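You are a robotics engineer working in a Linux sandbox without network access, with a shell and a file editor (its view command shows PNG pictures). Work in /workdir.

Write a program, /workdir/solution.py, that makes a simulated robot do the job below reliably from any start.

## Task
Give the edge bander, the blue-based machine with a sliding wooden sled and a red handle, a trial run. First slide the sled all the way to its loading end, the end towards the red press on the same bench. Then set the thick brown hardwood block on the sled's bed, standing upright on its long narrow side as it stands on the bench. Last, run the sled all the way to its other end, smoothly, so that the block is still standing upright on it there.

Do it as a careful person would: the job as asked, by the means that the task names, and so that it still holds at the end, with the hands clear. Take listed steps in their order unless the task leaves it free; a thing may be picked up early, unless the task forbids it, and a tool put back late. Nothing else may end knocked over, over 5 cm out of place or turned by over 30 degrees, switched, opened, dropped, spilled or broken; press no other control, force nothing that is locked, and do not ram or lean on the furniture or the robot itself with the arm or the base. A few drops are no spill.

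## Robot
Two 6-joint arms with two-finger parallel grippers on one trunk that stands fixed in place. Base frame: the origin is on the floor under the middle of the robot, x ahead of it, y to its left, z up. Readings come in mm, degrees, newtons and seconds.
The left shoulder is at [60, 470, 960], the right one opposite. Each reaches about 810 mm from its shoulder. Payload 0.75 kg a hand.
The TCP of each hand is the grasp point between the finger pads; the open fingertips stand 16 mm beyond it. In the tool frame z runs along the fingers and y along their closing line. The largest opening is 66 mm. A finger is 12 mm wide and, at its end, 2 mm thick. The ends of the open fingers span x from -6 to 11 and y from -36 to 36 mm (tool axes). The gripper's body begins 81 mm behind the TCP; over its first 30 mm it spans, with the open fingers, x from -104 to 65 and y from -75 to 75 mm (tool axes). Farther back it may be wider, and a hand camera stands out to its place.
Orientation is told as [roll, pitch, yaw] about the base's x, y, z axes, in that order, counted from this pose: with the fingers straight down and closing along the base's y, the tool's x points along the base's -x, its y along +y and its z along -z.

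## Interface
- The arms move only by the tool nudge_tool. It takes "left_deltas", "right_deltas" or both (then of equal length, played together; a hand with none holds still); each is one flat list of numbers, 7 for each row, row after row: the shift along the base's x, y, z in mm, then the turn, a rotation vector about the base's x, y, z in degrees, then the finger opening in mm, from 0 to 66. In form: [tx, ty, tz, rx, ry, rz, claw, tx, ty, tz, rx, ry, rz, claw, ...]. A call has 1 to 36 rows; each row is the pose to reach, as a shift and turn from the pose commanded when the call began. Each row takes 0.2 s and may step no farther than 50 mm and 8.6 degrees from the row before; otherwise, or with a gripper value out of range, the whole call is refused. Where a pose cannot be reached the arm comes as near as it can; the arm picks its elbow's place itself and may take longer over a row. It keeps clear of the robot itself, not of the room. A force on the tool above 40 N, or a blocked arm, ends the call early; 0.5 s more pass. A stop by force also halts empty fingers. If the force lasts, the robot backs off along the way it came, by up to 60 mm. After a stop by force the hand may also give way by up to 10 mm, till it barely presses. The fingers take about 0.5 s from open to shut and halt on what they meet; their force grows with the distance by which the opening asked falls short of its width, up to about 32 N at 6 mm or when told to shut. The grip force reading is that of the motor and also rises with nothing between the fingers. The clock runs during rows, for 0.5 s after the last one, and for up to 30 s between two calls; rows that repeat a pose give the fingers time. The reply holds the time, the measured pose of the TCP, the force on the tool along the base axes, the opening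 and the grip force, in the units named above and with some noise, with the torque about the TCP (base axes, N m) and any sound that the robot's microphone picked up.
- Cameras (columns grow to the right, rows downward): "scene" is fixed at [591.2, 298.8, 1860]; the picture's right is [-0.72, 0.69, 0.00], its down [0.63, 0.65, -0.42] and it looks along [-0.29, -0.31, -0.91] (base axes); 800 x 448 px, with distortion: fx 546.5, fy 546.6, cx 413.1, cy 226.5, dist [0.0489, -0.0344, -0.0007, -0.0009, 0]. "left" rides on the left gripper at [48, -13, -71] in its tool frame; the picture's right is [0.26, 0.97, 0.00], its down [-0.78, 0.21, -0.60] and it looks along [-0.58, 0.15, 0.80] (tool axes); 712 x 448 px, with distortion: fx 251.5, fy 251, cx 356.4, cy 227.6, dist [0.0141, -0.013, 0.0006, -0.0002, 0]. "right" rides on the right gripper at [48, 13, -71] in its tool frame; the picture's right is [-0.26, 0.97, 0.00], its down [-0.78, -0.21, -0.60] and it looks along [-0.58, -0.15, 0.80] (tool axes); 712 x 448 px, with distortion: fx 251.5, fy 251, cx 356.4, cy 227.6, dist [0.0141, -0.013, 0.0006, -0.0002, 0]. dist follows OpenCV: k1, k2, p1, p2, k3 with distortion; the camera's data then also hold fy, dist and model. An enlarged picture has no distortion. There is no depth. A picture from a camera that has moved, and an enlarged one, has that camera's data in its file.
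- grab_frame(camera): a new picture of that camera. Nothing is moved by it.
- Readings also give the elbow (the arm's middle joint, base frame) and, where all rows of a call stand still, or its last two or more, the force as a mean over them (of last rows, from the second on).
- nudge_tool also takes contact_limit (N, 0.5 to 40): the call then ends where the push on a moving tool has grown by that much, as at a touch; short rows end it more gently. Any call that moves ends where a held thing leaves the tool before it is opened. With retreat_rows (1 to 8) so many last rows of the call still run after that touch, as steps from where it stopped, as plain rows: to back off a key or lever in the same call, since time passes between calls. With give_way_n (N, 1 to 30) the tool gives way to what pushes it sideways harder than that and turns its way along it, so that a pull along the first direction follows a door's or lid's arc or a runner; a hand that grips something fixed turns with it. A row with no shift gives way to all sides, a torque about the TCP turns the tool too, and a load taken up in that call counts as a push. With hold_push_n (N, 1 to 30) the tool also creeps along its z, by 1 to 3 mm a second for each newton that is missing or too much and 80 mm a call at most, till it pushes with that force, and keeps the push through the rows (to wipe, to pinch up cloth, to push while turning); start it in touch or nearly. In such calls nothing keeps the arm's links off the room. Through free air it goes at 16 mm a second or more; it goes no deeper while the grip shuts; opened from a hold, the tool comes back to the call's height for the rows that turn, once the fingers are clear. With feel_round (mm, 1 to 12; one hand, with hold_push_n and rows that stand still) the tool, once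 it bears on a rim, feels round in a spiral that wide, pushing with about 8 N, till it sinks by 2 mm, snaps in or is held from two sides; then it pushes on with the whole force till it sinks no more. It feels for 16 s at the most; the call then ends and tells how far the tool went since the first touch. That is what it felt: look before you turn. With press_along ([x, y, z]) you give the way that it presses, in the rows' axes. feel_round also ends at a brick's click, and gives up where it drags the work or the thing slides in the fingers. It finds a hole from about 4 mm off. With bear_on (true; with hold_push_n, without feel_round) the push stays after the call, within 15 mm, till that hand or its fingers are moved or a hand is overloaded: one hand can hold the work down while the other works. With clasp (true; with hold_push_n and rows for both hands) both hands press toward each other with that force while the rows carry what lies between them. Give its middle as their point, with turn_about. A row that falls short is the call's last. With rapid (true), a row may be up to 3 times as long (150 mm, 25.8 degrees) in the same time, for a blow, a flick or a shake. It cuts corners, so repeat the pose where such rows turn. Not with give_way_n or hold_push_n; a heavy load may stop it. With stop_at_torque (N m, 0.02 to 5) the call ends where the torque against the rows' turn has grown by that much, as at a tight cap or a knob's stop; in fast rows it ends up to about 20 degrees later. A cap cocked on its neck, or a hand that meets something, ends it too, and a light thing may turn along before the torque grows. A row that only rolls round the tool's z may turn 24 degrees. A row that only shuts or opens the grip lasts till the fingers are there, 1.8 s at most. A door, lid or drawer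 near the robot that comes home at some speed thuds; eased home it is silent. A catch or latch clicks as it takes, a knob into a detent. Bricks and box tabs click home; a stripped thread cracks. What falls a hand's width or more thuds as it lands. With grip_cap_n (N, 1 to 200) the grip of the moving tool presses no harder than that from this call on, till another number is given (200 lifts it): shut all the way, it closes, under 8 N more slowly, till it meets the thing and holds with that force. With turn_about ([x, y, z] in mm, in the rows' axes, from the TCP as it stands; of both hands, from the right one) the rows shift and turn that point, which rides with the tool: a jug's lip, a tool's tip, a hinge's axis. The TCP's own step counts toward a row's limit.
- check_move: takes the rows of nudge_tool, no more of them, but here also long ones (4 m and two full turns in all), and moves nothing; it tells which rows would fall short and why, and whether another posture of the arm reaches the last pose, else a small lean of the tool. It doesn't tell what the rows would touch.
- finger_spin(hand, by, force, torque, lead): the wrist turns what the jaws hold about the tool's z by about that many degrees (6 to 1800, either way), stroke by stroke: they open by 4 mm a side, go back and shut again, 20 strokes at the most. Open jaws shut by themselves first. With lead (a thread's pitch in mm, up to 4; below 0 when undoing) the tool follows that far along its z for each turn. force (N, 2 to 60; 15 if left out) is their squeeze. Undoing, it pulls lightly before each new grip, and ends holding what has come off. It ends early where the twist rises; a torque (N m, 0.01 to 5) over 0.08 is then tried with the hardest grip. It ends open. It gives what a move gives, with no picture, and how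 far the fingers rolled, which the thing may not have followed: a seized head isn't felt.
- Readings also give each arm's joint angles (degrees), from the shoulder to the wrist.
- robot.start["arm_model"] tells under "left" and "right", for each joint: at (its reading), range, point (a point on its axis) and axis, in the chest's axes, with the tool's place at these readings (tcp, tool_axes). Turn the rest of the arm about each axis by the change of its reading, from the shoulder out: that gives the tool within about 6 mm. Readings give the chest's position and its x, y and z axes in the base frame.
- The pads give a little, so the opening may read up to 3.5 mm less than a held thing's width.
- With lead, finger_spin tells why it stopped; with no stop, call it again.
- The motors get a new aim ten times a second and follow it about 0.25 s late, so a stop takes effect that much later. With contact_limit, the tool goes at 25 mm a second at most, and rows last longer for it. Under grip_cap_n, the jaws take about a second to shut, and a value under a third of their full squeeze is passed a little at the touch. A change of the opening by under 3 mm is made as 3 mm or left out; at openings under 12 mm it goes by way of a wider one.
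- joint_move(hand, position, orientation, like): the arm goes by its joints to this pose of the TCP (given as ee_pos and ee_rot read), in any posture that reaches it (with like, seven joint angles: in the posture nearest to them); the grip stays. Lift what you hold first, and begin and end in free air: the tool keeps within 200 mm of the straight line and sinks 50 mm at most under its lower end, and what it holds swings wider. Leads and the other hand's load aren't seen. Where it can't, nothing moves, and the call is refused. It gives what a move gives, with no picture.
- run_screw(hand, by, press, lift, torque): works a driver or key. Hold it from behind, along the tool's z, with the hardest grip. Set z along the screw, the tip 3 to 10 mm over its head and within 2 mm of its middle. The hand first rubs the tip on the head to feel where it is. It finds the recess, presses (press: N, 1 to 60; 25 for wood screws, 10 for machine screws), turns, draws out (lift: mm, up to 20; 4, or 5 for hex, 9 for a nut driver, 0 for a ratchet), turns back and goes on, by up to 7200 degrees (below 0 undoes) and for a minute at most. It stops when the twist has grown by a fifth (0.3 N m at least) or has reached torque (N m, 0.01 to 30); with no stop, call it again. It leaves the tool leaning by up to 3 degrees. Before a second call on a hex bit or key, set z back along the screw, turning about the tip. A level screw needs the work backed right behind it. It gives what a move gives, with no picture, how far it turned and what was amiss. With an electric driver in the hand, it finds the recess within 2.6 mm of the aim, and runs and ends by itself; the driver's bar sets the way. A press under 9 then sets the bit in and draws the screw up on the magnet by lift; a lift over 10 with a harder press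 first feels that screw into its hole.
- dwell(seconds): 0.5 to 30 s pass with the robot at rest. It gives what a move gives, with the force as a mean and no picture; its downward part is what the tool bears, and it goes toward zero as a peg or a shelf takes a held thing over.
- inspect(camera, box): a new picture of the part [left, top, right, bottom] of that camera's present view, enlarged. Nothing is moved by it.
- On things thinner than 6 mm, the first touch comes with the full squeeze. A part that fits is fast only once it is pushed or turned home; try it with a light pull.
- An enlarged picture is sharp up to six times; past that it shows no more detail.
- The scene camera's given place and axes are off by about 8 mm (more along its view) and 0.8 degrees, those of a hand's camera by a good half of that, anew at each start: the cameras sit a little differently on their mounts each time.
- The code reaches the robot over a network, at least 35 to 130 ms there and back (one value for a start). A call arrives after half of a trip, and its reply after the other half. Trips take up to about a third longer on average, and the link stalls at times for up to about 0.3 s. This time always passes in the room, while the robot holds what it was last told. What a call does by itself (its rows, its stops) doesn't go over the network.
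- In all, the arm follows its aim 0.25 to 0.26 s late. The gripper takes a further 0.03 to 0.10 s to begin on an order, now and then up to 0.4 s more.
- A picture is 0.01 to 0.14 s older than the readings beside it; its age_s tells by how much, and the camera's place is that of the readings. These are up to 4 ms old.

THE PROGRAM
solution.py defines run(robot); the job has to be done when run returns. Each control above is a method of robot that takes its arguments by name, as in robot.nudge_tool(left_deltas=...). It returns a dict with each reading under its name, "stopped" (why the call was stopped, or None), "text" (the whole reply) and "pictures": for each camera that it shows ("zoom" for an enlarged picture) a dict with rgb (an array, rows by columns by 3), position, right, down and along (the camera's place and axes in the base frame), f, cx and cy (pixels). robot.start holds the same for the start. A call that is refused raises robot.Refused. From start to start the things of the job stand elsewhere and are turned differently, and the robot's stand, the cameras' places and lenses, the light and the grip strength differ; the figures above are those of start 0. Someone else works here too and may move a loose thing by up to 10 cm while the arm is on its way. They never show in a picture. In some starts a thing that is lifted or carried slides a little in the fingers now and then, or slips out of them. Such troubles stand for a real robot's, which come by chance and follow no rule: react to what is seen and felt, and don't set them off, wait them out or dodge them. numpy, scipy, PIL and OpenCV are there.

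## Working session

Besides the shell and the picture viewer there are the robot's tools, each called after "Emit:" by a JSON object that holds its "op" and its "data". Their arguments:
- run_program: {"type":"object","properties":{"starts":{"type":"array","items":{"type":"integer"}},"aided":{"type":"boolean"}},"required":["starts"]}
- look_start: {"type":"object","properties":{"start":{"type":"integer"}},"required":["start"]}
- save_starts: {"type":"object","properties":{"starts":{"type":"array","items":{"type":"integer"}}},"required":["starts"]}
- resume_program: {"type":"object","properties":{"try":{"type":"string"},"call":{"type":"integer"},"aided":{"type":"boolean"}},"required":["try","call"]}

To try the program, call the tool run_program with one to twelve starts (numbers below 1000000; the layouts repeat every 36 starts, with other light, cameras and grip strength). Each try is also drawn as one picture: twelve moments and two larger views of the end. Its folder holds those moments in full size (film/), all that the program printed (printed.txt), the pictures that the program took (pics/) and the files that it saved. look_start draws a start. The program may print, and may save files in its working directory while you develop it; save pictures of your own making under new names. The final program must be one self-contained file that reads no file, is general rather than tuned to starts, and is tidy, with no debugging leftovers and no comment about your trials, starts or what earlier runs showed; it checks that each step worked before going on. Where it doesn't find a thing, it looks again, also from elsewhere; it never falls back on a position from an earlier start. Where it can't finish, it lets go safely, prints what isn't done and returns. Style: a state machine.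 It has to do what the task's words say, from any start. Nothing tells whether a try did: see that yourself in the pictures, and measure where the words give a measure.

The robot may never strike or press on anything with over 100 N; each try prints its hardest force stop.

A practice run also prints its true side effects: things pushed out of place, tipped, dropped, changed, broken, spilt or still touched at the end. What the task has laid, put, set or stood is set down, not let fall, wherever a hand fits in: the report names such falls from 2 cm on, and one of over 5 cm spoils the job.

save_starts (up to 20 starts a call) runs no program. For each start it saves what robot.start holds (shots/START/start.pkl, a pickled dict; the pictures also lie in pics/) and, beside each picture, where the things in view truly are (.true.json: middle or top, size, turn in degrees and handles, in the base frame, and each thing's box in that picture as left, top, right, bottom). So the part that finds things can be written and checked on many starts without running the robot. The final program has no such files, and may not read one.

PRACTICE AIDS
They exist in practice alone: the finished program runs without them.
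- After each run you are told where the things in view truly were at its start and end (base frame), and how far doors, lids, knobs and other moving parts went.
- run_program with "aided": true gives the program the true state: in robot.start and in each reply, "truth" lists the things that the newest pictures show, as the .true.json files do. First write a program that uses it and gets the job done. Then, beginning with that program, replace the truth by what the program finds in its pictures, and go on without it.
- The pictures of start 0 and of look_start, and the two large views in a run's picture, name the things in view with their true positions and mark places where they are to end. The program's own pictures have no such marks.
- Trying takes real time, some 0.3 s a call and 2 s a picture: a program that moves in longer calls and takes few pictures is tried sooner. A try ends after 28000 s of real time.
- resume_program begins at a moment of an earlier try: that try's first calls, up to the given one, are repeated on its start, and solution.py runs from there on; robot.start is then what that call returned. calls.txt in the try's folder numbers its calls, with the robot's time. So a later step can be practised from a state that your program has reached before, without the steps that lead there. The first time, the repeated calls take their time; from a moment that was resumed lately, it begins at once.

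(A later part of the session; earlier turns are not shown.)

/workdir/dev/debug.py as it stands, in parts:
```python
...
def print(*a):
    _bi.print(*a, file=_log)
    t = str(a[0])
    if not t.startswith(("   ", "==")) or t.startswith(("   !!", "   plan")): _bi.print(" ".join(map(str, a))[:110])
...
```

```bash
cd /workdir && cat src/p3_arm.py src/p4_plan.py
```

```text
# ---------------------------------------------------------------- arms

# The hand as balls in the tool's frame (x, y, z, radius): fingers, rail, camera, bracket, wrist.
HAND_BALLS = np.vstack([
    [[x, side * y, z, r] for side in (1, -1) for x, y, z, r in (
        (4, 34, 12, 5), (2, 40, -20, 15), (0, 48, -55, 24), (0, 45, -98, 28), (55, 14, -81, 14),
        (20, 70, -86, 6), (-20, 70, -86, 6), (20, 70, -110, 6), (-20, 70, -110, 6))],
    [[0, 0, -105, 24], [-45, 0, -103, 22], [-80, 0, -103, 26], [0, 0, -150, 40], [0, 0, -200, 42]]])
# The robot's own table and shoulder posts, in the chest's frame.
BODY_BOXES = np.array([[[-200, -570, -150], [190, 570, -70]],
                       [[-10, 400, -70], [130, 540, 40]], [[-10, -540, -70], [130, -400, 40]]])
ROW_TIME, MOST_ROWS = 0.2, 34
MM_PER_DEGREE = 4.6
REACH_RESERVE, EASY_REACH = 15.0, 45.0


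def leaning(toward, lean):
    """Tool axes with the camera's side towards an azimuth, and the wrist leaning that way."""
    return turn(UP * toward) @ turn(ALONG * lean) @ np.diag([1.0, -1.0, -1.0])


class Path:
    """Straight legs through poses. Turning counts as length too."""

    def __init__(self, stops):
        self.stops = stops
        legs = [a.apart(b) for a, b in zip(stops, stops[1:])]
        self.marks = np.cumsum([0] + [max(mm, degrees * MM_PER_DEGREE, 1e-3) for mm, degrees in legs])
        self.length = self.marks[-1]

    def at(self, length):
        leg = min(np.searchsorted(self.marks, length, "right"), len(self.stops) - 1) - 1
        return self.stops[leg].toward(self.stops[leg + 1], (length - self.marks[leg]) / np.diff(self.marks)[leg])

    def samples(self, spacing):
        return [self.at(length) for length in np.union1d(np.arange(0, self.length, spacing), self.marks)]


class Kinematics:
    """An arm's joints, after the robot's own model."""

    def __init__(self, model, chest):
        self.real = np.linalg.norm(model["axis"], axis=1) > 0.5
        self.rest, self.range = np.array(model["at"])[self.real], np.array(model["range"])[self.real]
        self.axes, self.points = unit(model["axis"])[self.real] @ chest.R.T, chest.out(model["point"])[self.real]
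        self.tool = chest * Pose(model["tcp"], Rotation.from_matrix(np.transpose(model["tool_axes"])).as_matrix())
        self.shoulder, elbow, wrist = self.points[[1, 2, 4]]
        self.span = np.linalg.norm(elbow - self.shoulder) + np.linalg.norm(wrist - elbow)
        self.wrist = self.tool.into(wrist)

    def forward(self, angles):
        """The tool, and a point on and the direction of each joint's axis."""
        R, p, points, axes = np.eye(3), np.zeros(3), [], []
        for axis, point, angle in zip(self.axes, self.points, np.radians(angles - self.rest)):
            points.append(R @ point + p)
            axes.append(R @ axis)
            R = R @ cv2.Rodrigues(axis * angle)[0]
            p = points[-1] - R @ point
        return Pose(p, R) * self.tool, np.array(points), np.array(axes)

    def reserve(self, pose):
        """How much farther the arm could stretch."""
        return self.span - np.linalg.norm(pose.out(self.wrist) - self.shoulder)

    def solve(self, pose, angles):
        """The joint angles for a pose, from nearby ones; None where it is out of reach."""
        for _ in range(25):
            tool, points, axes = self.forward(angles)
            miss = np.r_[pose.p - tool.p, 200 * cv2.Rodrigues(pose.R @ tool.R.T)[0].ravel()]
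            if np.linalg.norm(miss) < 1.5:
                return angles
            slopes = np.vstack([np.cross(axes, tool.p - points).T, 200 * axes.T])
            change = np.degrees(slopes.T @ np.linalg.solve(slopes @ slopes.T + 25 * np.eye(6), miss))
            angles = np.clip(angles + change * min(1, 20 / np.abs(change).max()), self.range[:, 0] + 3, self.range[:, 1] - 3)
        return None

    def balls(self, angles):
        """Hand and forearm as balls in the base frame."""
        tool, points, _ = self.forward(angles)
        forearm = np.linspace(points[4], points[2], 6)[1:]
        return np.vstack([np.c_[tool.out(HAND_BALLS[:, :3]), HAND_BALLS[:, 3]], np.c_[forearm, np.full(5, 38)]])


class Arm:
    """One arm with its camera. Its aim is the commanded pose, which the soft joints trail."""

    def __init__(self, robot, name, readings):
        self.robot, self.name, self.readings = robot, name, readings
        self.chest = Pose(readings["chest position"], np.transpose(readings["chest axes"]))
        self.joints = Kinematics(readings["arm_model"][name], self.chest)
        self.aim, self.opening = self.pose, OPEN
        view = View(readings["pictures"][name])
        self.told_mount = self.pose.inverse() * view.eye
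        fingers = fit(view, finger_outline, self.pose, eye_shift=5, eye_turn=0.5)
        self.mount = self.pose.inverse() * fingers.eye if merit(fingers) > 0.6 else self.told_mount

    def reading(self, what):
        return np.array(self.readings[f"{self.name}_{what}"], float)

    @property
    def pose(self):
        axes = Rotation.from_euler("xyz", self.reading("ee_rot"), degrees=True).as_matrix() @ np.diag([-1.0, 1.0, -1.0])
        return Pose(self.reading("ee_pos"), axes)

    @property
    def angles(self):
        return self.reading("joint angles")[self.joints.real]

    def look(self):
        view = View(self.robot.grab_frame(camera=self.name)["pictures"][self.name])
        view.ride(view.eye * self.told_mount.inverse(), self.mount, float(self.reading("width")))
        return view

    def viewpoint(self, target, side, rise, distance, lean):
        """The tool pose that puts the camera at this azimuth, elevation and distance from the target."""
        axes = leaning(side, lean)
        axes = turn(UP * (side - azimuth(-axes @ self.mount.R[:, 2]))) @ axes
        eye = target + distance * (np.cos(np.radians(rise)) * heading(side) + np.sin(np.radians(rise)) * UP)
        return Pose(eye - axes @ self.mount.p, axes)

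    def rows(self, poses):
        rows = [np.zeros(7)]
        for pose in poses:
            short = turn_vector(pose.R @ self.aim.R.T)
            way_round = min(short, short - 360 * unit(short), key=lambda way: np.linalg.norm(way - rows[-1][3:6]))
            rows.append(np.r_[pose.p - self.aim.p, way_round, self.opening])
        return {f"{self.name}_deltas": np.concatenate(rows[1:]).tolist()}

    def play(self, poses):
        """One row for each pose; False where the arm was stopped or fell short."""
        reply = self.robot.nudge_tool(**self.rows(poses))
        self.readings.update(reply)
        mm, degrees = self.pose.apart(poses[-1])
        arrived = not reply["stopped"] and mm < 40 and degrees < 10
        self.aim = poses[-1] if arrived else self.pose
        return arrived

    def can_follow(self, stops):
        poses = Path([self.aim] + stops)
        poses = poses.samples(max(40, poses.length / (MOST_ROWS - len(stops))))[1:]
        return "would fall short" not in self.robot.check_move(**self.rows(poses))["text"]

    def glide(self, stops, speed=150):
        """Through the stops, easing in and out."""
        path, step = Path([self.aim] + stops), speed * ROW_TIME
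        calls = int(np.ceil(path.length / min(step * (MOST_ROWS - 3), 120 * MM_PER_DEGREE)))
        count = int(np.ceil(path.length / calls / step)) + 3
        pace = np.minimum(1, np.minimum(np.arange(count) + 0.5, count - 0.5 - np.arange(count)) / 3)
        parts = np.r_[np.cumsum(pace) / pace.sum(), 1]
        return all(self.play([path.at(path.length * (call + part) / calls) for part in parts]) for call in range(calls))

    def with_lag(self, pose):
        """The aim that brings the tool to a pose if it goes on trailing as it does now."""
        now = self.pose
        return Pose(pose.p + self.aim.p - now.p, self.aim.R @ now.R.T @ pose.R)

    def settle(self, pose, within=4, speed=40):
        for _ in range(3):
            mm, degrees = self.pose.apart(pose)
            if mm < within and degrees < 3:
                break
            if not self.glide([self.with_lag(pose)], speed):
                return False
        return True

    def rise_to(self, height):
        """Straight up; a little more is asked for, as a rising arm trails low."""
        for extra in (12, 3, 3):
            short = height - self.pose.p[2]
            if short > 5 and not self.glide([self.aim.shifted(UP * (short + extra))], 70):
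                return False
        return True

    def creep(self, way, most):
        """Small steps until the tool stalls against something; False if it went on by the most."""
        trail = [self.pose.p @ way]
        while trail[-1] - trail[0] < most:
            if not self.play([self.aim.shifted(way * mm) for mm in (1, 2, 3, 3)]):
                return True
            trail.append(self.pose.p @ way)
            force = self.reading("contact_force")
            pressing = np.linalg.norm(force) > 30 and force @ way < -20 and trail[-1] - trail[-2] < 1
            if pressing or len(trail) > 3 and trail[-1] - trail[-4] < 4:
                return True
        return False

    def set_fingers(self, opening):
        """Opens or shuts on the spot; the width that is then read."""
        self.opening = opening
        self.play([self.aim] * 4)
        return float(self.reading("width"))

# ---------------------------------------------------------------- planning

CARRY_GAP = 60.0
BLOCK_ROOM = 8.0
BLOCK_POINTS = grid(np.linspace(-1, 1, 7), (-1, 1), (-1, 0, 1)) * BLOCK / 2
# Places in the machine's frame, as (x, y, yaw of the block's end that the wrist leans to).
BED_PLACES = ((106, 10, 90), (102, 20, 90), (106, 18, 98))
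REGRIP_PLACES = ((-15, 285, 90), (-15, 285, 270))
# Spots beside the machine where the carried block may turn.
GATES = ((20, 290), (-25, 220), (-45, 180), (60, 190))

# block: where it stands; grip: the tool in its frame; carry: its poses in the air; target: where it is set.
Transfer = namedtuple("Transfer", "block grip carry target")


def grip_on_block(offset, depth, lean):
    return Pose([offset, 0, BLOCK[2] / 2 - depth], leaning(0, lean))


def swept(stops, points):
    """Points that ride with a pose, all along its way through the stops."""
    poses = Path(stops).samples(20)
    return points @ np.array([pose.R.T for pose in poses]) + np.array([pose.p for pose in poses])[:, None]


class Workshop:
    """Where things are known to be, and clear ways among them."""

    def __init__(self, chest):
        self.chest = chest
        self.machine = self.sled = self.press = self.block = None

    def obstacles(self):
        things = ((self.chest, BODY_BOXES), (self.machine, [*FOOT_BOXES, *TOWER_BOXES]),
                  (self.sled, [*SLED_BOXES, HANDLE_BOX]), (self.press, PRESS_BOXES))
        return [(pose, np.array(boxes)) for pose, boxes in things if pose]

    def distances(self, points, with_block=False):
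        """Of each point from the nearest thing, leaving out the bench."""
        obstacles = self.obstacles() + [(self.block, [BLOCK_BOX])] * bool(with_block and self.block)
        least = np.full(points.shape[:-1], np.inf)
        for pose, boxes in obstacles:
            local = pose.into(points)
            for box in boxes:
                least = np.minimum(least, box_distance(local, box))
        return least

    def arm_room(self, arm, stops, angles, with_block=False):
        """The arm's least distance from anything on its way through the stops, and its last angles."""
        balls = []
        for pose in Path(stops).samples(30)[1:]:
            angles = arm.joints.solve(pose, angles)
            if angles is None:
                return -np.inf, None
            balls.append(arm.joints.balls(angles))
        balls = np.concatenate(balls)
        over_bench = balls[:, 2] - self.machine.p[2] - BENCH_Z if self.machine else np.inf
        return (np.minimum(over_bench, self.distances(balls[:, :3], with_block)) - balls[:, 3]).min(), angles

    def route(self, arm, goal):
        """The stops of a clear way for the empty hand, straight or over the top; None if there is none."""
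        here, best, most = arm.pose, None, 5.0
        ways = [[goal]]
        for rise in (0, 60, 120):
            height = max(here.p[2], goal.p[2]) + rise
            first, second = (pose.shifted(UP * (height - pose.p[2])) for pose in (here, goal))
            middle = Pose((first.p + second.p) / 2, leaning(180, 10))
            ways += [[first, second, goal], [first, middle, second, goal]]
        for way in ways:
            room = self.arm_room(arm, [here] + way, arm.angles, with_block=True)[0]
            if room > most + 3 * bool(best):
                best, most = way, room
            if most > 35:
                break
        return best

    def places(self, spots, floor):
        return [self.machine * standing([x, y, floor + BLOCK[2] / 2], yaw) for x, y, yaw in spots]

    def approach(self, block, grip):
        """The tool's poses for a first look, a last look and the grasp."""
        sunk = max(0, 24 - grip.R[2] @ CAMERA)
        last_look = Pose([grip.p[0] + 30, 0, BLOCK[2] / 2 + 38 + sunk], grip.R)
        on_bench = self.machine.into(block.p)[2] < BED_Z
        first_look = Pose([55, 0, 165], leaning(0, 10)) if on_bench else last_look.shifted(ACROSS * 30)
        return block * first_look, block * last_look, block * grip

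    def carries(self, block, target):
        """Ways for the block through the air: up, then across, turning where there is room and as the wrist can."""
        height = max(block.p[2], target.p[2]) + CARRY_GAP
        halfway = turn(UP * np.mean([azimuth(pose.R[:, 0]) % 360 for pose in (block, target)]))
        first, last = (Pose([*pose.p[:2], height], pose.R) for pose in (block, target))
        for spot in (block.p, target.p, *(self.machine.out([*gate, 0]) for gate in GATES)):
            gate = np.r_[spot[:2], height]
            yield [first, Pose((first.p + gate) / 2, halfway), Pose(gate, last.R), last]
            yield [first, Pose(gate, first.R), Pose(gate, halfway), Pose(gate, last.R), last]

    def options(self, arm, block, target, grips):
        """Transfers to one target, each with its cost and the least room that it leaves the hand."""
        def reserve(grip):
            return min(map(arm.joints.reserve, (*self.approach(block, grip), target.shifted(UP * CARRY_GAP) * grip)))

        def hand_room(stops, frames):
            balls = np.array([frame.out(HAND_BALLS[:, :3]) for frame in frames])
            room = self.distances(swept(stops, balls.reshape(-1, 3))).min(0)
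            return (room.reshape(len(balls), -1) - HAND_BALLS[:, 3]).min(1)

        grips = [grip for grip in grips if reserve(grip) > REACH_RESERVE]
        picking = [hand_room(self.approach(block, grip), [Pose([0, 0, 0])])[0] for grip in grips]
        strains = [0.3 * (180 - tilt_of(grip) + grip.p[0]) + 1.2 * grip.p[2] - 0.6 * min(reserve(grip), EASY_REACH)
                   for grip in grips]
        for carry in self.carries(block, target) if grips else ():
            load = self.distances(swept(carry, BLOCK_POINTS)).min()
            if load < min(BLOCK_ROOM, self.distances(carry[0].out(BLOCK_POINTS)).min() - 1):
                continue
            path = Path(carry)
            places = self.machine.into([pose.p for pose in path.samples(20)])
            # A carry is the better the shorter it is, and the farther from the bench's front edge.
            hazard = 0.02 * path.length + 0.015 * np.maximum(-places[:, 0], 0).sum()
            for grip, strain, hand in zip(grips, strains, np.minimum(picking, hand_room([block, *carry, target], grips))):
                yield strain + hazard - min(hand, 30) - min(load, 22), hand, Transfer(block, grip, carry, target)

    def transfers(self, arm, targets, grips, margin):
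        """Clear ways to take the block with one of the grips and set it on one of the targets, the best first."""
        options = [(cost + 3 * rank, end, way) for end, (rank, target) in product((0, 180), enumerate(targets))
                   for cost, hand, way in self.options(arm, self.block * standing([0, 0, 0], end), target, grips)
                   if hand >= margin]
        tried = Counter()
        for _, end, way in sorted(options, key=lambda option: option[0]):
            tried[end, way.grip] += 1
            if tried[end, way.grip] > 5:
                continue
            stops = self.approach(way.block, way.grip)
            arrival = [Pose(stops[0].p, leaning(180, 10)), stops[0]]
            work = [*stops, *(pose * way.grip for pose in (*way.carry, way.target))]
            angles = self.arm_room(arm, [arm.pose, *arrival], arm.angles)[1]
            if angles is not None and self.arm_room(arm, work, angles)[0] >= margin - 2:
                yield way, arrival + work[1:]

    def plans(self, arm, detour):
        """Straight to the bed where the hand has room for the lean that this needs, else to a free spot first."""
        kinds = [(self.places(BED_PLACES, BED_Z), [grip_on_block(15, 26, lean) for lean in range(10, 70, 5)])]
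        spots = self.places(REGRIP_PLACES, BENCH_Z)
        if np.linalg.norm(spots[0].p - self.block.p) > 20 or abs(spots[0].R[:, 0] @ self.block.R[:, 0]) < 0.95:
            grips = [grip_on_block(*kind) for kind in product((15, 35), (26, 16), range(0, 70, 12))]
            kinds.insert(0 if detour else 1, (spots, grips))
        for margin, (targets, grips) in product((18, 8), kinds):
            yield from self.transfers(arm, targets, grips, margin)
```

```bash
cd /workdir && cat dev/debug.py dev/carry.py; ls runs | tail -20
```

```text
# ================================================================ DEBUG LAYER
import pickle as _pk, time as _tm, sys as _sys, traceback as _tb
np.set_printoptions(precision=1, suppress=True, linewidth=220)
import builtins as _bi
_log = open("log.txt", "w", buffering=1)
def print(*a):
    _bi.print(*a, file=_log)
    t = str(a[0])
    if not t.startswith(("   ", "==")) or t.startswith(("   !!", "   plan")): _bi.print(" ".join(map(str, a))[:110])
class _D: n = 0; truth = {}; last = None; job = None; clock = 0
def _note(rep):
    T = rep.get("truth")
    if T:
        for t in (T.get("things", T) if isinstance(T, dict) else T): _D.truth[t["name"]] = t
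class _Spy:
    def __init__(s, r): s.r = r; s.start = r.start; s.Refused = r.Refused; _note(r.start)
    def __getattr__(s, name):
        def call(**kw):
            rep = getattr(s.r, name)(**kw); _note(rep)
            if name == "check_move" and "short" in rep["text"]: print("   check:", rep["text"][:260])
            if name == "nudge_tool":
                _D.clock = rep["clock"]
                extra = [l for l in rep["text"].split("\n") if ":" not in l[:24] or "sound" in l.lower() or "heard" in l.lower()]
                if rep["stopped"] or any(w in rep["text"].lower() for w in ("sound", "heard", "thud", "short", "left the")): print("   !!", f"t={rep['clock']:.0f}", rep["stopped"], "|", [e for e in extra if "joints allow" not in e and e != rep["stopped"]])
            if name == "grab_frame":
                _D.n += 1; _D.last = f"{_D.n:02d}{kw['camera']}"
                b = _D.truth.get("hardwood block"); sl = _D.truth.get("bander sled")
                print(f"   pic {_D.last}", f"TRUE block {b['centre']} yaw {b['yaw']} tilt {b['tilt']}" if b else "", f"sled {sl['handles'][0]} s={sl['now']}" if sl else "")
                j = _D.job
                _pk.dump(dict(pic=rep["pictures"][kw["camera"]], cam=kw["camera"], truth=dict(_D.truth), widths={a.name: float(a.reading("width")) for a in (j.left, j.right)},
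                              mounts={a.name: [(m.p, m.R) for m in (a.told_mount, a.mount)] for a in (j.left, j.right)},
                              shop={k: (v.p, v.R) for k, v in vars(j.shop).items() if isinstance(v, Pose)}), open(f"v{_D.last}.pkl", "wb"))
            return rep
        return call
_play = Arm.play
def _play2(s, poses):
    ok = _play(s, poses); p = s.pose
    print(f"   t={_D.clock:.1f} {s.name[0].upper()} n={len(poses)} p={p.p} lag={p.p-poses[-1].p} r={turn_vector(p.R@poses[-1].R.T)} F={s.reading('contact_force')} w={s.reading('width')} g={s.reading('gripper_force')} q={np.rint(s.angles).astype(int)}" + ("" if ok else " FAILED"))
    if s.name == "left" and _D.job.hold and _D.truth and len(poses) > 4:
        _note(s.robot.r.grab_frame(camera="scene")); b = _D.truth["hardwood block"]
        print("   held", b["centre"], "yaw", b["yaw"], "tilt", b["tilt"], "dz %.0f" % (b["centre"][2] - (p * _D.job.hold.inverse()).p[2]))
    return ok
Arm.play = _play2
_fit = fit
def fit(view, outline, pose, **d):
    f = _fit(view, outline, pose, **d)
    who = _sys._getframe(1).f_code.co_name
    if f.pose is None: print("   fit", outline.__name__, who, "none"); return f
    print(f"   fit {outline.__name__[:-8]} [{who}] q={f.quality:.2f} sh={f.share:.2f} p={f.pose.p} yaw={azimuth(f.pose.R[:,0]):.1f} tilt={tilt_of(f.pose):.1f} d={f.pose.p-pose.p} eye={turn_vector(f.eye.R@view.eye.R.T)}")
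    if outline is not finger_outline and (who not in ("<listcomp>", "<genexpr>", "find_block") or merit(f) > .5):
        im = np.ascontiguousarray(view.rgb[:, :, ::-1]).copy(); im[view.hidden > 0] //= 2
        for u in view.pixels(f.eye.into(f.pose.out(outline(f.pose.into(f.eye.p))[0][:, 0]))): cv2.circle(im, (int(u[0] * 4), int(u[1] * 4)), 4, (0, 255, 0), -1, cv2.LINE_AA, 2)
        cv2.imwrite(f"f{_D.last or '00'}_{outline.__name__[:-8]}.jpg", im)
    return f
_unc = uncovered
def uncovered(a, b, block):
    u = _unc(a, b, block); print("   uncovered %.2f" % u); return u
def _wrap(name):
    m = getattr(Job, name)
    def w(s):
        print(f"== {name.upper()} t={_D.clock:.1f}"); r = m(s)
        if name == "find_press" and s.shop.press: print("   press", s.shop.press.p, "in machine", s.shop.machine.into(s.shop.press.p))
        return r
    setattr(Job, name, w)
for _s in State:
    if _s is not State.DONE: _wrap(_s.name.lower())
_plan = Job.plan_transfer
def _plan2(s):
    x = _plan(s)
    print("   plan", x and f"a={azimuth(x.block.R[:,0])%360:.0f} lean {180-tilt_of(x.grip):.0f} tgt {s.shop.machine.into(x.target.p)} gate {s.shop.machine.into(x.carry[-2].p)} g{x.grip.p[[0,2]]}")
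    return x
Job.plan_transfer = _plan2
def run(robot):
    _D.job = Job(_Spy(robot)); _D.job.run()
import sys,re
for d in sys.argv[1:]:
    o=''; on=False; last=None
    for l in open(d+'/log.txt'):
        if l.startswith('=='):
            n=l.split()[1]
            if n in('FIND_BLOCK',): on=True
            if n=='GRIP_HANDLE': on=False
            if on: o+=' |'+n[:4]
        if not on: continue
        if '!!' in l: o+=' !!'+('SLIP' if 'left the tool' in l else '')
        m=re.search(r' L n=.*? p=\[(.*?)\] lag=\[(.*?)\]',l)
        if m and n[:4] in('CARR',): o+=' '
        if m and n[:4] in('LINE','SET_'): o+='.'
        m=re.search(r'held \[(.*?)\] yaw \S+ tilt (\d+) dz (\S+)',l)
        if m and n[:4]=='CARR': o+='(h%.0f,t%s,dz%s)'%(float(m[1].split(',')[2])-892.5,m[2],m[3])
        m=re.search(r'TRUE block \[(.*?)\] yaw (\S+) tilt (\d+)',l)
        if m and n[:4] in('LINE','SET_','CHEC'): o+=' <T%.0f t%s'%(float(m[1].split(',')[2])-952.5,m[3])
        if m and n[:4] in('FIND','APPR','ALIG') and m[0]!=last: o+=' B(%s|%s|%s)'%(m[1].replace('.0','').replace(' ',''),m[2][:-2],m[3]); last=m[0]
        m=re.search(r'fit block.* q=(\S+).*p=\[(.*?)\].*tilt=(\S+) d=\[(.*?)\]',l)
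        if m and n[:4] in('LINE','SET_','CHEC'): o+=' S%.0f q%s>'%(float(m[2].split()[2])-952.5,m[1][2:])
        if m and n[:4] in('APPR','ALIG'): o+=' d%.0fq%s'%(sum(float(x)**2 for x in m[4].replace('-',' -').split())**.5,m[1][2:])
    print(d[5:],o)
010_start128
010_start129
010_start130
010_start132
010_start135
010_start136
010_start137
011_start108
011_start11
011_start125
011_start129
011_start132
011_start135
011_start139
011_start140
011_start141
011_start142
011_start143
011_start144
012_start140
```

Emit:
{"op": "run_program", "data": {"starts": [135,140,144,108,11,19], "aided": true}}

```text
start 135: the program ran to its end; ended at 284 s after 134 calls; force stops 0; side effects: none; picture: runs/013_start135/film.png
truly, at the start (base frame, mm): bander sled middle [546.0, -177.0, 909.0], slid to 120.0 (shut 0.0, open 280.0); hardwood block middle [484.0, 183.0, 892.0], turned 177.0 degrees; bander sled bed top [574.0, -183.0, 910.0], turned -90.0 degrees; teak moulding piece middle [434.0, -670.0, 864.0], turned -90.0 degrees
truly, at the end (base frame, mm): bander sled middle [546.0, -337.0, 909.0], slid to 280.0 (shut 0.0, open 280.0); hardwood block middle [541.0, -320.0, 953.0], turned 97.0 degrees; bander sled bed top [574.0, -343.0, 910.0], turned -90.0 degrees; press heater switch middle [522.0, 455.0, 915.0], turned to -24.0 degrees (shut -24.0, open 24.0); teak moulding piece middle [434.0, -670.0, 864.0], turned -90.0 degrees; glue heat dial middle [672.0, -445.0, 950.0], turned to -0.0 degrees (shut 0.0, open 120.0); bander heater switch middle [672.0, -368.0, 955.0], turned to -24.0 degrees (shut -24.0, open 24.0)
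truly, parts that move: bander sled slides from 0 (shut) to 280 (open) mm: 120 at the start, -0 to 280 on the way, 280 at the end; glue heat dial turns from 0 (shut) to 120 (open) degrees: -0 at the start, -0 to -0 on the way, -0 at the end; bander heater switch turns from -24 (shut) to 24 (open) degrees: -24 at the start, -24 to -24 on the way, -24 at the end; glue roller turns from 0 (shut) to 360 (open) degrees: -0 at the start, -0 to -0 on the way, -0 at the end; glue roller arm slides from 0 (shut) to 30 (open) mm: -0 at the start, -0 to -0 on the way, -0 at the end; press heater switch turns from -24 (shut) to 24 (open) degrees: -24 at the start, -24 to -24 on the way, -24 at the end; press platen slides from 0 (shut) to 60 (open) mm: 0 at the start, 0 to 0 on the way, 0 at the end; press wheel turns from 0 (shut) to 1080 (open) degrees: 0 at the start, 0 to 0 on the way, 0 at the end
   plan None
   plan a=177 lean 60 tgt [106.   18.   36.5] gate [106.   18.   96.5] g[15.  16.5]
   plan a=174 lean 60 tgt [106.   18.   36.5] gate [106.   18.   96.5] g[15.  16.5]
   plan a=175 lean 0 tgt [-15.  285.  -23.5] gate [ 20.  290.   36.5] g[15.  16.5]
   plan a=92 lean 60 tgt [106.   18.   36.5] gate [106.   18.   96.5] g[15.  16.5]
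Done.

start 140: the program ran to its end; ended at 397 s after 211 calls; force stops 0; side effects: none; picture: runs/013_start140/film.png
truly, at the start (base frame, mm): bander sled middle [446.0, -177.0, 909.0], slid to 120.0 (shut 0.0, open 280.0); hardwood block middle [351.0, 284.0, 892.0], turned 34.0 degrees; bander sled bed top [474.0, -183.0, 910.0], turned -90.0 degrees; glue roller middle [550.0, -212.0, 936.0], turned to -0.0 degrees (shut 0.0, open 360.0); glue roller arm middle [572.0, -212.0, 967.0], slid to -0.0 (shut 0.0, open 30.0); bander heater switch middle [572.0, -368.0, 955.0], turned to -24.0 degrees (shut -24.0, open 24.0); glue heat dial middle [572.0, -445.0, 950.0], turned to -0.0 degrees (shut 0.0, open 120.0); plywood core middle [514.0, 236.0, 859.0], turned -90.0 degrees
truly, at the end (base frame, mm): bander sled middle [446.0, -337.0, 909.0], slid to 280.0 (shut 0.0, open 280.0); hardwood block middle [445.0, -332.0, 953.0], turned -91.0 degrees; bander sled bed top [474.0, -343.0, 910.0], turned -90.0 degrees; glue heat dial middle [572.0, -445.0, 950.0], turned to -0.0 degrees (shut 0.0, open 120.0); bander heater switch middle [572.0, -368.0, 955.0], turned to -24.0 degrees (shut -24.0, open 24.0); teak moulding piece middle [334.0, -670.0, 864.0], turned -90.0 degrees; glue roller middle [550.0, -212.0, 936.0], turned to -0.0 degrees (shut 0.0, open 360.0); glue roller arm middle [572.0, -212.0, 967.0], slid to -0.0 (shut 0.0, open 30.0); plywood core middle [514.0, 236.0, 859.0], turned -90.0 degrees
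truly, parts that move: bander sled slides from 0 (shut) to 280 (open) mm: 120 at the start, -0 to 280 on the way, 280 at the end; glue roller turns from 0 (shut) to 360 (open) degrees: -0 at the start, -0 to -0 on the way, -0 at the end; glue roller arm slides from 0 (shut) to 30 (open) mm: -0 at the start, -0 to -0 on the way, -0 at the end; bander heater switch turns from -24 (shut) to 24 (open) degrees: -24 at the start, -24 to -24 on the way, -24 at the end; glue heat dial turns from 0 (shut) to 120 (open) degrees: -0 at the start, -0 to -0 on the way, -0 at the end; press heater switch turns from -24 (shut) to 24 (open) degrees: -24 at the start, -24 to -24 on the way, -24 at the end; press wheel turns from 0 (shut) to 1080 (open) degrees: 0 at the start, 0 to 0 on the way, 0 at the end; press platen slides from 0 (shut) to 60 (open) mm: 0 at the start, 0 to 0 on the way, 0 at the end
   plan a=213 lean 50 tgt [106.   10.   36.5] gate [106.   10.   96.5] g[15.  16.5]
   plan a=212 lean 50 tgt [106.   10.   36.5] gate [106.   10.   96.5] g[15.  16.5]
   plan a=212 lean 50 tgt [106.   10.   36.5] gate [106.   10.   96.5] g[15.  16.5]
   plan a=210 lean 50 tgt [106.   10.   36.5] gate [106.   10.   96.5] g[15.  16.5]
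Done.

start 144: the program ran to its end; ended at 182 s after 83 calls; force stops 1, the hardest at 40 N; side effects: none; picture: runs/013_start144/film.png
truly, at the start (base frame, mm): bander sled middle [496.0, -77.0, 909.0], slid to 120.0 (shut 0.0, open 280.0); hardwood block middle [315.0, 347.0, 892.0], turned 91.0 degrees; bander sled bed top [524.0, -83.0, 910.0], turned -90.0 degrees; teak moulding piece middle [384.0, -570.0, 864.0], turned -90.0 degrees; plywood core middle [463.0, 380.0, 859.0], turned -90.0 degrees; glue roller middle [600.0, -112.0, 936.0], turned to -0.0 degrees (shut 0.0, open 360.0); glue roller arm middle [622.0, -112.0, 967.0], slid to -0.0 (shut 0.0, open 30.0)
truly, at the end (base frame, mm): bander sled middle [496.0, -237.0, 909.0], slid to 280.0 (shut 0.0, open 280.0); hardwood block middle [500.0, -239.0, 953.0], turned 89.0 degrees; bander sled bed top [524.0, -243.0, 910.0], turned -90.0 degrees; press heater switch middle [472.0, 555.0, 915.0], turned to -24.0 degrees (shut -24.0, open 24.0); teak moulding piece middle [384.0, -570.0, 864.0], turned -90.0 degrees; plywood core middle [463.0, 380.0, 859.0], turned -90.0 degrees; glue heat dial middle [622.0, -345.0, 950.0], turned to -0.0 degrees (shut 0.0, open 120.0); bander heater switch middle [622.0, -268.0, 955.0], turned to -24.0 degrees (shut -24.0, open 24.0)
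truly, parts that move: bander sled slides from 0 (shut) to 280 (open) mm: 120 at the start, -0 to 280 on the way, 280 at the end; glue roller turns from 0 (shut) to 360 (open) degrees: -0 at the start, -0 to -0 on the way, -0 at the end; glue roller arm slides from 0 (shut) to 30 (open) mm: -0 at the start, -0 to -0 on the way, -0 at the end; bander heater switch turns from -24 (shut) to 24 (open) degrees: -24 at the start, -24 to -24 on the way, -24 at the end; press heater switch turns from -24 (shut) to 24 (open) degrees: -24 at the start, -24 to -24 on the way, -24 at the end; press platen slides from 0 (shut) to 60 (open) mm: 0 at the start, 0 to 0 on the way, 0 at the end; press wheel turns from 0 (shut) to 1080 (open) degrees: 0 at the start, 0 to 0 on the way, 0 at the end; glue heat dial turns from 0 (shut) to 120 (open) degrees: -0 at the start, -0 to -0 on the way, -0 at the end
   !! t=34 stopped in row 4 (right hand): the force on the tool passed its limit at 40 N (the readings are fro
   plan a=90 lean 36 tgt [-15.  285.  -23.5] gate [ 52.1 -49.8 107.3] g[35.  16.5]
   plan a=91 lean 45 tgt [106.   10.   36.5] gate [ 20.  290.   96.5] g[15.  16.5]
Done.

start 108: the program ran to its end; ended at 266 s after 125 calls; force stops 0; side effects: none; picture: runs/013_start108/film.png
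truly, at the start (base frame, mm): bander sled middle [496.0, -77.0, 909.0], slid to 120.0 (shut 0.0, open 280.0); hardwood block middle [315.0, 347.0, 892.0], turned 91.0 degrees; bander sled bed top [524.0, -83.0, 910.0], turned -90.0 degrees; glue roller middle [600.0, -112.0, 936.0], turned to -0.0 degrees (shut 0.0, open 360.0); glue roller arm middle [622.0, -112.0, 967.0], slid to -0.0 (shut 0.0, open 30.0); bander heater switch middle [622.0, -268.0, 955.0], turned to -24.0 degrees (shut -24.0, open 24.0); glue heat dial middle [622.0, -345.0, 950.0], turned to -0.0 degrees (shut 0.0, open 120.0); plywood core middle [463.0, 380.0, 859.0], turned -90.0 degrees
truly, at the end (base frame, mm): bander sled middle [496.0, -237.0, 909.0], slid to 280.0 (shut 0.0, open 280.0); hardwood block middle [497.0, -239.0, 953.0], turned 89.0 degrees; bander sled bed top [524.0, -243.0, 910.0], turned -90.0 degrees; teak moulding piece middle [384.0, -570.0, 864.0], turned -90.0 degrees; plywood core middle [463.0, 380.0, 859.0], turned -90.0 degrees; glue heat dial middle [622.0, -345.0, 950.0], turned to -0.0 degrees (shut 0.0, open 120.0); bander heater switch middle [622.0, -268.0, 955.0], turned to -24.0 degrees (shut -24.0, open 24.0)
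truly, parts that move: bander sled slides from 0 (shut) to 280 (open) mm: 120 at the start, -0 to 280 on the way, 280 at the end; glue roller turns from 0 (shut) to 360 (open) degrees: -0 at the start, -0 to -0 on the way, -0 at the end; glue roller arm slides from 0 (shut) to 30 (open) mm: -0 at the start, -0 to -0 on the way, -0 at the end; bander heater switch turns from -24 (shut) to 24 (open) degrees: -24 at the start, -24 to -24 on the way, -24 at the end; glue heat dial turns from 0 (shut) to 120 (open) degrees: -0 at the start, -0 to -0 on the way, -0 at the end; press heater switch turns from -24 (shut) to 24 (open) degrees: -24 at the start, -24 to -24 on the way, -24 at the end
   plan a=90 lean 36 tgt [-15.  285.  -23.5] gate [ 54.2 -49.8 103.1] g[35.  16.5]
   plan a=91 lean 45 tgt [106.   10.   36.5] gate [ 20.  290.   96.5] g[15.  16.5]
   plan a=90 lean 45 tgt [106.   10.   36.5] gate [ 20.  290.   96.5] g[15.  16.5]
Done.

start 11: the program ran to its end; ended at 280 s after 137 calls; force stops 0; side effects: none; picture: runs/013_start11/film.png
truly, at the start (base frame, mm): bander sled middle [546.0, -127.0, 909.0], slid to 120.0 (shut 0.0, open 280.0); hardwood block middle [495.0, 227.0, 892.0], turned 24.0 degrees; bander sled bed top [574.0, -133.0, 910.0], turned -90.0 degrees; glue roller middle [650.0, -162.0, 936.0], turned to -0.0 degrees (shut 0.0, open 360.0); glue roller arm middle [672.0, -162.0, 967.0], slid to -0.0 (shut 0.0, open 30.0); bander heater switch middle [672.0, -318.0, 955.0], turned to -24.0 degrees (shut -24.0, open 24.0); glue heat dial middle [672.0, -395.0, 950.0], turned to -0.0 degrees (shut 0.0, open 120.0)
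truly, at the end (base frame, mm): bander sled middle [546.0, -287.0, 909.0], slid to 280.0 (shut 0.0, open 280.0); hardwood block middle [545.0, -277.0, 953.0], turned 98.0 degrees; bander sled bed top [574.0, -293.0, 910.0], turned -90.0 degrees; press heater switch middle [522.0, 505.0, 915.0], turned to -24.0 degrees (shut -24.0, open 24.0); teak moulding piece middle [434.0, -620.0, 864.0], turned -90.0 degrees; glue brush middle [404.0, 720.0, 858.0], turned -90.0 degrees; glue heat dial middle [672.0, -395.0, 950.0], turned to -0.0 degrees (shut 0.0, open 120.0); bander heater switch middle [672.0, -318.0, 955.0], turned to -24.0 degrees (shut -24.0, open 24.0)
truly, parts that move: bander sled slides from 0 (shut) to 280 (open) mm: 120 at the start, -0 to 280 on the way, 280 at the end; glue roller turns from 0 (shut) to 360 (open) degrees: -0 at the start, -0 to -0 on the way, -0 at the end; glue roller arm slides from 0 (shut) to 30 (open) mm: -0 at the start, -0 to -0 on the way, -0 at the end; bander heater switch turns from -24 (shut) to 24 (open) degrees: -24 at the start, -24 to -24 on the way, -24 at the end; glue heat dial turns from 0 (shut) to 120 (open) degrees: -0 at the start, -0 to -0 on the way, -0 at the end; press heater switch turns from -24 (shut) to 24 (open) degrees: -24 at the start, -24 to -24 on the way, -24 at the end; press platen slides from 0 (shut) to 60 (open) mm: 0 at the start, 0 to 0 on the way, 0 at the end; press wheel turns from 0 (shut) to 1080 (open) degrees: 0 at the start, 0 to 0 on the way, 0 at the end
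   plan a=203 lean 0 tgt [-15.  285.  -23.5] gate [-15.  285.   36.5] g[15.  16.5]
   !! t=77 stopped in row 1 (left hand): the held thing left the tool; the commanded pose is now the measured 
   plan a=200 lean 0 tgt [-15.  285.  -23.5] gate [-15.  285.   36.5] g[15.  16.5]
   plan a=92 lean 60 tgt [106.   18.   36.5] gate [106.   18.   96.5] g[15.  16.5]
Done.

start 19: the program ran to its end; ended at 252 s after 125 calls; force stops 0; side effects: none; picture: runs/013_start19/film.png
truly, at the start (base frame, mm): bander sled middle [546.0, -177.0, 909.0], slid to 120.0 (shut 0.0, open 280.0); hardwood block middle [456.0, 380.0, 892.0], turned -75.0 degrees; bander sled bed top [574.0, -183.0, 910.0], turned -90.0 degrees; teak moulding piece middle [434.0, -670.0, 864.0], turned -90.0 degrees; plywood core middle [584.0, 280.0, 859.0], turned -90.0 degrees
truly, at the end (base frame, mm): bander sled middle [546.0, -337.0, 909.0], slid to 280.0 (shut 0.0, open 280.0); hardwood block middle [546.0, -325.0, 953.0], turned -83.0 degrees; bander sled bed top [574.0, -343.0, 910.0], turned -90.0 degrees; press heater switch middle [522.0, 455.0, 915.0], turned to -24.0 degrees (shut -24.0, open 24.0); teak moulding piece middle [434.0, -670.0, 864.0], turned -90.0 degrees; glue brush middle [404.0, 670.0, 858.0], turned -90.0 degrees; glue heat dial middle [672.0, -445.0, 950.0], turned to -0.0 degrees (shut 0.0, open 120.0); bander heater switch middle [672.0, -368.0, 955.0], turned to -24.0 degrees (shut -24.0, open 24.0); plywood core middle [584.0, 280.0, 859.0], turned -90.0 degrees
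truly, parts that move: bander sled slides from 0 (shut) to 280 (open) mm: 120 at the start, 0 to 280 on the way, 280 at the end; glue heat dial turns from 0 (shut) to 120 (open) degrees: -0 at the start, -0 to -0 on the way, -0 at the end; bander heater switch turns from -24 (shut) to 24 (open) degrees: -24 at the start, -24 to -24 on the way, -24 at the end; glue roller turns from 0 (shut) to 360 (open) degrees: -0 at the start, -0 to -0 on the way, -0 at the end; glue roller arm slides from 0 (shut) to 30 (open) mm: -0 at the start, -0 to -0 on the way, -0 at the end; press heater switch turns from -24 (shut) to 24 (open) degrees: -24 at the start, -24 to -24 on the way, -24 at the end; press platen slides from 0 (shut) to 60 (open) mm: 0 at the start, 0 to 0 on the way, 0 at the end; press wheel turns from 0 (shut) to 1080 (open) degrees: 0 at the start, 0 to 0 on the way, 0 at the end
   plan a=285 lean 36 tgt [-15.  285.  -23.5] gate [ 20.  290.   36.5] g[35.  16.5]
   plan a=90 lean 60 tgt [106.   18.   36.5] gate [106.   18.   96.5] g[15.  16.5]
Done.
```

```bash
cd /workdir && cat > dev/carry.py <<'E'
import sys,re
for d in sys.argv[1:]:
    o=''; on=False; last=None; n=''
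    for l in open(d+'/log.txt'):
        if l.startswith('=='):
            n=l.split()[1]
            if n in('CHECK_BED','CHECK_RESULT'): on=True
            if n=='GRIP_HANDLE': on=False
            if on: o+=' |'+(n[:4] if n[:4]!='CHEC' else 'CH'+n[6:8])
        if not on: continue
        if '!!' in l: o+=' !!'+('SLIP' if 'left the tool' in l else '')
        if 'plan None' in l: o+=' NOPLAN'
        m=re.search(r'uncovered (\S+)',l)
        if m: o+=' U'+m[1]
        m=re.search(r' L n=.*? p=\[(.*?)\] lag=\[(.*?)\]',l)
        if m and n[:4] in('LINE','SET_','PUT_'): o+='.'
        m=re.search(r'held \[(.*?)\] yaw \S+ tilt (\d+) dz (\S+)',l)
        if m and n[:4] in('CARR','LIFT','PUT_'): o+='(h%.0f,t%s,dz%s)'%(float(m[1].split(',')[2])-892.5,m[2],m[3])
        m=re.search(r'TRUE block \[(.*?)\] yaw (\S+) tilt (\d+)',l)
        if m and n[:4] in('LINE','SET_','CHEC'): o+=' <T%.0f t%s'%(float(m[1].split(',')[2])-952.5,m[3])
        if m and n[:4] in('FIND','APPR','ALIG') and m[0]!=last: o+=' B(%s|%s|%s)'%(m[1].replace('.0','').replace(' ',''),m[2][:-2],m[3]); last=m[0]
        m=re.search(r'fit block.* q=(\S+).*p=\[(.*?)\].*tilt=(\S+) d=\[(.*?)\]',l)
        if m and n[:4] in('LINE','SET_'): o+=' S%.0f q%s>'%(float(m[2].split()[2])-952.5,m[1][2:])
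        if m and n[:4] in('CHEC','FIND'): o+=' q'+m[1][1:].replace('.00','1')
        if m and n[:4] in('APPR','ALIG'): o+=' d%.0fq%s'%(sum(float(x)**2 for x in m[4].replace('-',' -').split())**.5,m[1][2:])
    print(d[5:],o,'\n')
E
python3 dev/carry.py runs/013*
```

```text
013_start108  |CHBE <T-60 t0 q.58 q.58 q.71 |APPR B(315,347,892|91|0) d35q55 d23q49 d21q53 d24q53 |FIND q.53 q.40 q.53 q.97 q.97 q.36 |APPR d6q97 |ALIG d10q95 d1q98 |GRIP |LIFT(h60,t2,dz-3) U0.74 |PUT_.(h44,t1,dz-3)................... |RELE |CHBE <T-60 t0 q.42 q.21 q.62 <T-60 t0 q.42 q.42 q.42 |FIND B(316,345,892|90|0) q.68 q.68 q.40 |APPR d6q89 |ALIG d12q97 d2q93 |GRIP |LIFT(h60,t3,dz-3) U0.16(h134,t3,dz-4) U0.09 |CARR(h110,t2,dz-4) |LINE <T50 t2 S46 q80> |SET_ <T50 t2 S46 q82>.......... <T2 t2 S-4 q85> |RELE |CHBE <T0 t0 q.93 q.93 q.93 |CHRE <T0 t0 q.94 q.94 q.94 

013_start11  |CHBE <T-60 t0 q.67 q.67 q.67 <T-60 t0 q.48 q.48 q.46 |FIND B(495,227,892|24|0) q.93 q.93 q.93 |APPR d6q97 |ALIG d6q97 |GRIP |LIFT(h0,t0,dz-50) !!SLIP(h-0,t0,dz-51) |RELE |CHBE <T-60 t0 q.43 q.43 q.66 <T-60 t0 q.48 q.48 q.46 |FIND B(504,230,892|20|0) q1 q1 q1 |APPR d6q99 |ALIG d7q98 |GRIP |LIFT(h48,t3,dz2)(h64,t3,dz2) U0.01 |CARR(h68,t2,dz1) |LINE |SET_............ |RELE |CHBE <T-60 t0 q.64 q.64 q.64 <T-60 t0 q.47 q.47 q.46 |FIND B(429,273,892|92|0) q.76 q.76 q.76 |APPR d10q86 |ALIG d18q00 d1q00 |GRIP |LIFT(h58,t2,dz8) U0.18(h134,t2,dz9) U0.21 |CARR(h130,t1,dz8) |LINE <T70 t1 S65 q71>. |SET_ <T64 t1 S58 q73>............ <T0 t1 S-3 q86> |RELE |CHBE <T0 t0 q.92 q.92 q.93 |CHRE <T0 t0 q.94 q.94 q.95 

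013_start135  |CHBE <T-60 t0 q.75 q.75 q.46 |APPR NOPLAN |FIND B(484,183,892|177|0) q.94 q.94 q.94 |APPR d9q00 |ALIG d8q57 d2q51 d2q51 d10q67 |FIND q.86 q.85 q.35 |APPR d4q00 |ALIG d7q57 d3q47 d17q70 d8q49 |FIND q1 q1 q.55 |APPR d4q99 |ALIG d4q00 |GRIP |LIFT(h58,t2,dz2)(h72,t2,dz2) U0.01 |CARR(h68,t5,dz1) |LINE |SET_............... |RELE |CHBE <T-60 t0 q.56 q.56 q.21 <T-60 t0 q.42 q.44 q.44 |FIND B(426,229,892|91|0) q.73 q.73 q.45 |APPR d10q94 |ALIG d11q99 d1q00 |GRIP |LIFT(h50,t2,dz-3)(h64,t2,dz-3) U0.03(h132,t2,dz-5) U0.03 |CARR(h116,t3,dz-10) |LINE <T56 t3 S54 q81> |SET_ <T56 t3 S54 q79>.......... <T2 t3 S0 q82> |RELE |CHBE <T0 t0 q.82 q.82 q.82 |CHRE <T0 t0 q.92 q.92 q.92 

013_start140  |CHBE <T-60 t0 q.68 q.68 q.68 <T-60 t0 q.51 q.51 q.51 |FIND B(351,284,892|34|0) q.94 q.94 q.34 |APPR d11q98 |ALIG d12q00 d5q00 |GRIP |LIFT(h58,t2,dz8) U0.46 |PUT_.(h46,t0,dz9)..................... |RELE |CHBE <T-60 t0 q.64 q.45 q.64 <T-60 t0 q.52 q.52 q.52 |FIND B(350,281,892|33|0) q.94 q.94 q.35 |APPR d9q99 |ALIG d6q83 |GRIP |LIFT(h50,t5,dz1)(h60,t5,dz1) U0.48 |PUT_.(h46,t4,dz1)...................... |RELE |CHBE <T-60 t0 q.63 q.63 q.63 <T-60 t0 q.51 q.52 q.51 |FIND B(353,282,892|33|0) q.93 q.93 q.35 |APPR d12q99 |ALIG d11q00 d5q97 |GRIP |LIFT(h56,t3,dz8) U0.37 |PUT_.(h44,t1,dz9).................... |RELE |CHBE <T-60 t0 q.63 q.45 q.63 <T-60 t0 q.51 q.51 q.51 |FIND B(354,280,892|31|0) q.92 q.93 q.34 |APPR d10q99 |ALIG d7q00 |GRIP |LIFT(h56,t3,dz7) U0.29(h130,t3,dz6) U0.27 |CARR(h120,t3,dz-2)(h112,t4,dz-7) |LINE <T52 t4 S48 q78>. |SET_ <T52 t5 S46 q78>............ <T0 t0 S-4 q83> |RELE |CHBE <T0 t0 q.79 q.79 q.79 |CHRE <T0 t0 q.96 q.96 q.96 

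013_start144  |CHBE <T-60 t0 q.69 q.69 q.69 |APPR B(315,347,892|91|0) d18q45 d15q52 d5q45 d3q47 |FIND q.40 q.39 q.40 q.97 q.97 q.35 |APPR d7q99 |ALIG d8q00 d1q99 |GRIP |LIFT(h60,t2,dz-3) U0.00(h130,t2,dz-4) U0.00 |CARR(h104,t5,dz-10) |LINE <T44 t5 S39 q84> |SET_ <T44 t5 S40 q80>.......... <T4 t3 S0 q87> |RELE |CHBE <T0 t0 q.96 q.96 q.95 |CHRE <T0 t0 q.95 q.95 q.95 

013_start19  |CHBE <T-60 t0 q.58 q.58 q.58 <T-60 t0 q.40 q.42 q.44 |FIND B(456,380,892|-75|0) q.84 q.85 q.82 |APPR d10q98 |ALIG d7q97 |GRIP |LIFT(h50,t3,dz5)(h66,t3,dz4) U0.03 |CARR(h70,t1,dz5) |LINE |SET_................ |RELE |CHBE <T-60 t0 q.55 q.55 q.55 <T-60 t0 q.53 q.43 q.53 |FIND B(429,233,892|-91|0) q.63 q.62 q.28 q.98 q.98 q.98 |APPR d8q00 |ALIG d10q99 d1q00 |GRIP |LIFT(h54,t2,dz-3)(h68,t2,dz-3) U0.15(h140,t1,dz-2) U0.08 |CARR(h130,t5,dz2) |LINE <T70 t5 S70 q73>. |SET_ <T70 t5 S70 q73>......... <T2 t4 S4 q82> |RELE |CHBE <T0 t0 q.83 q.82 q.83 |CHRE <T0 t0 q.93 q.93 q.93 
```

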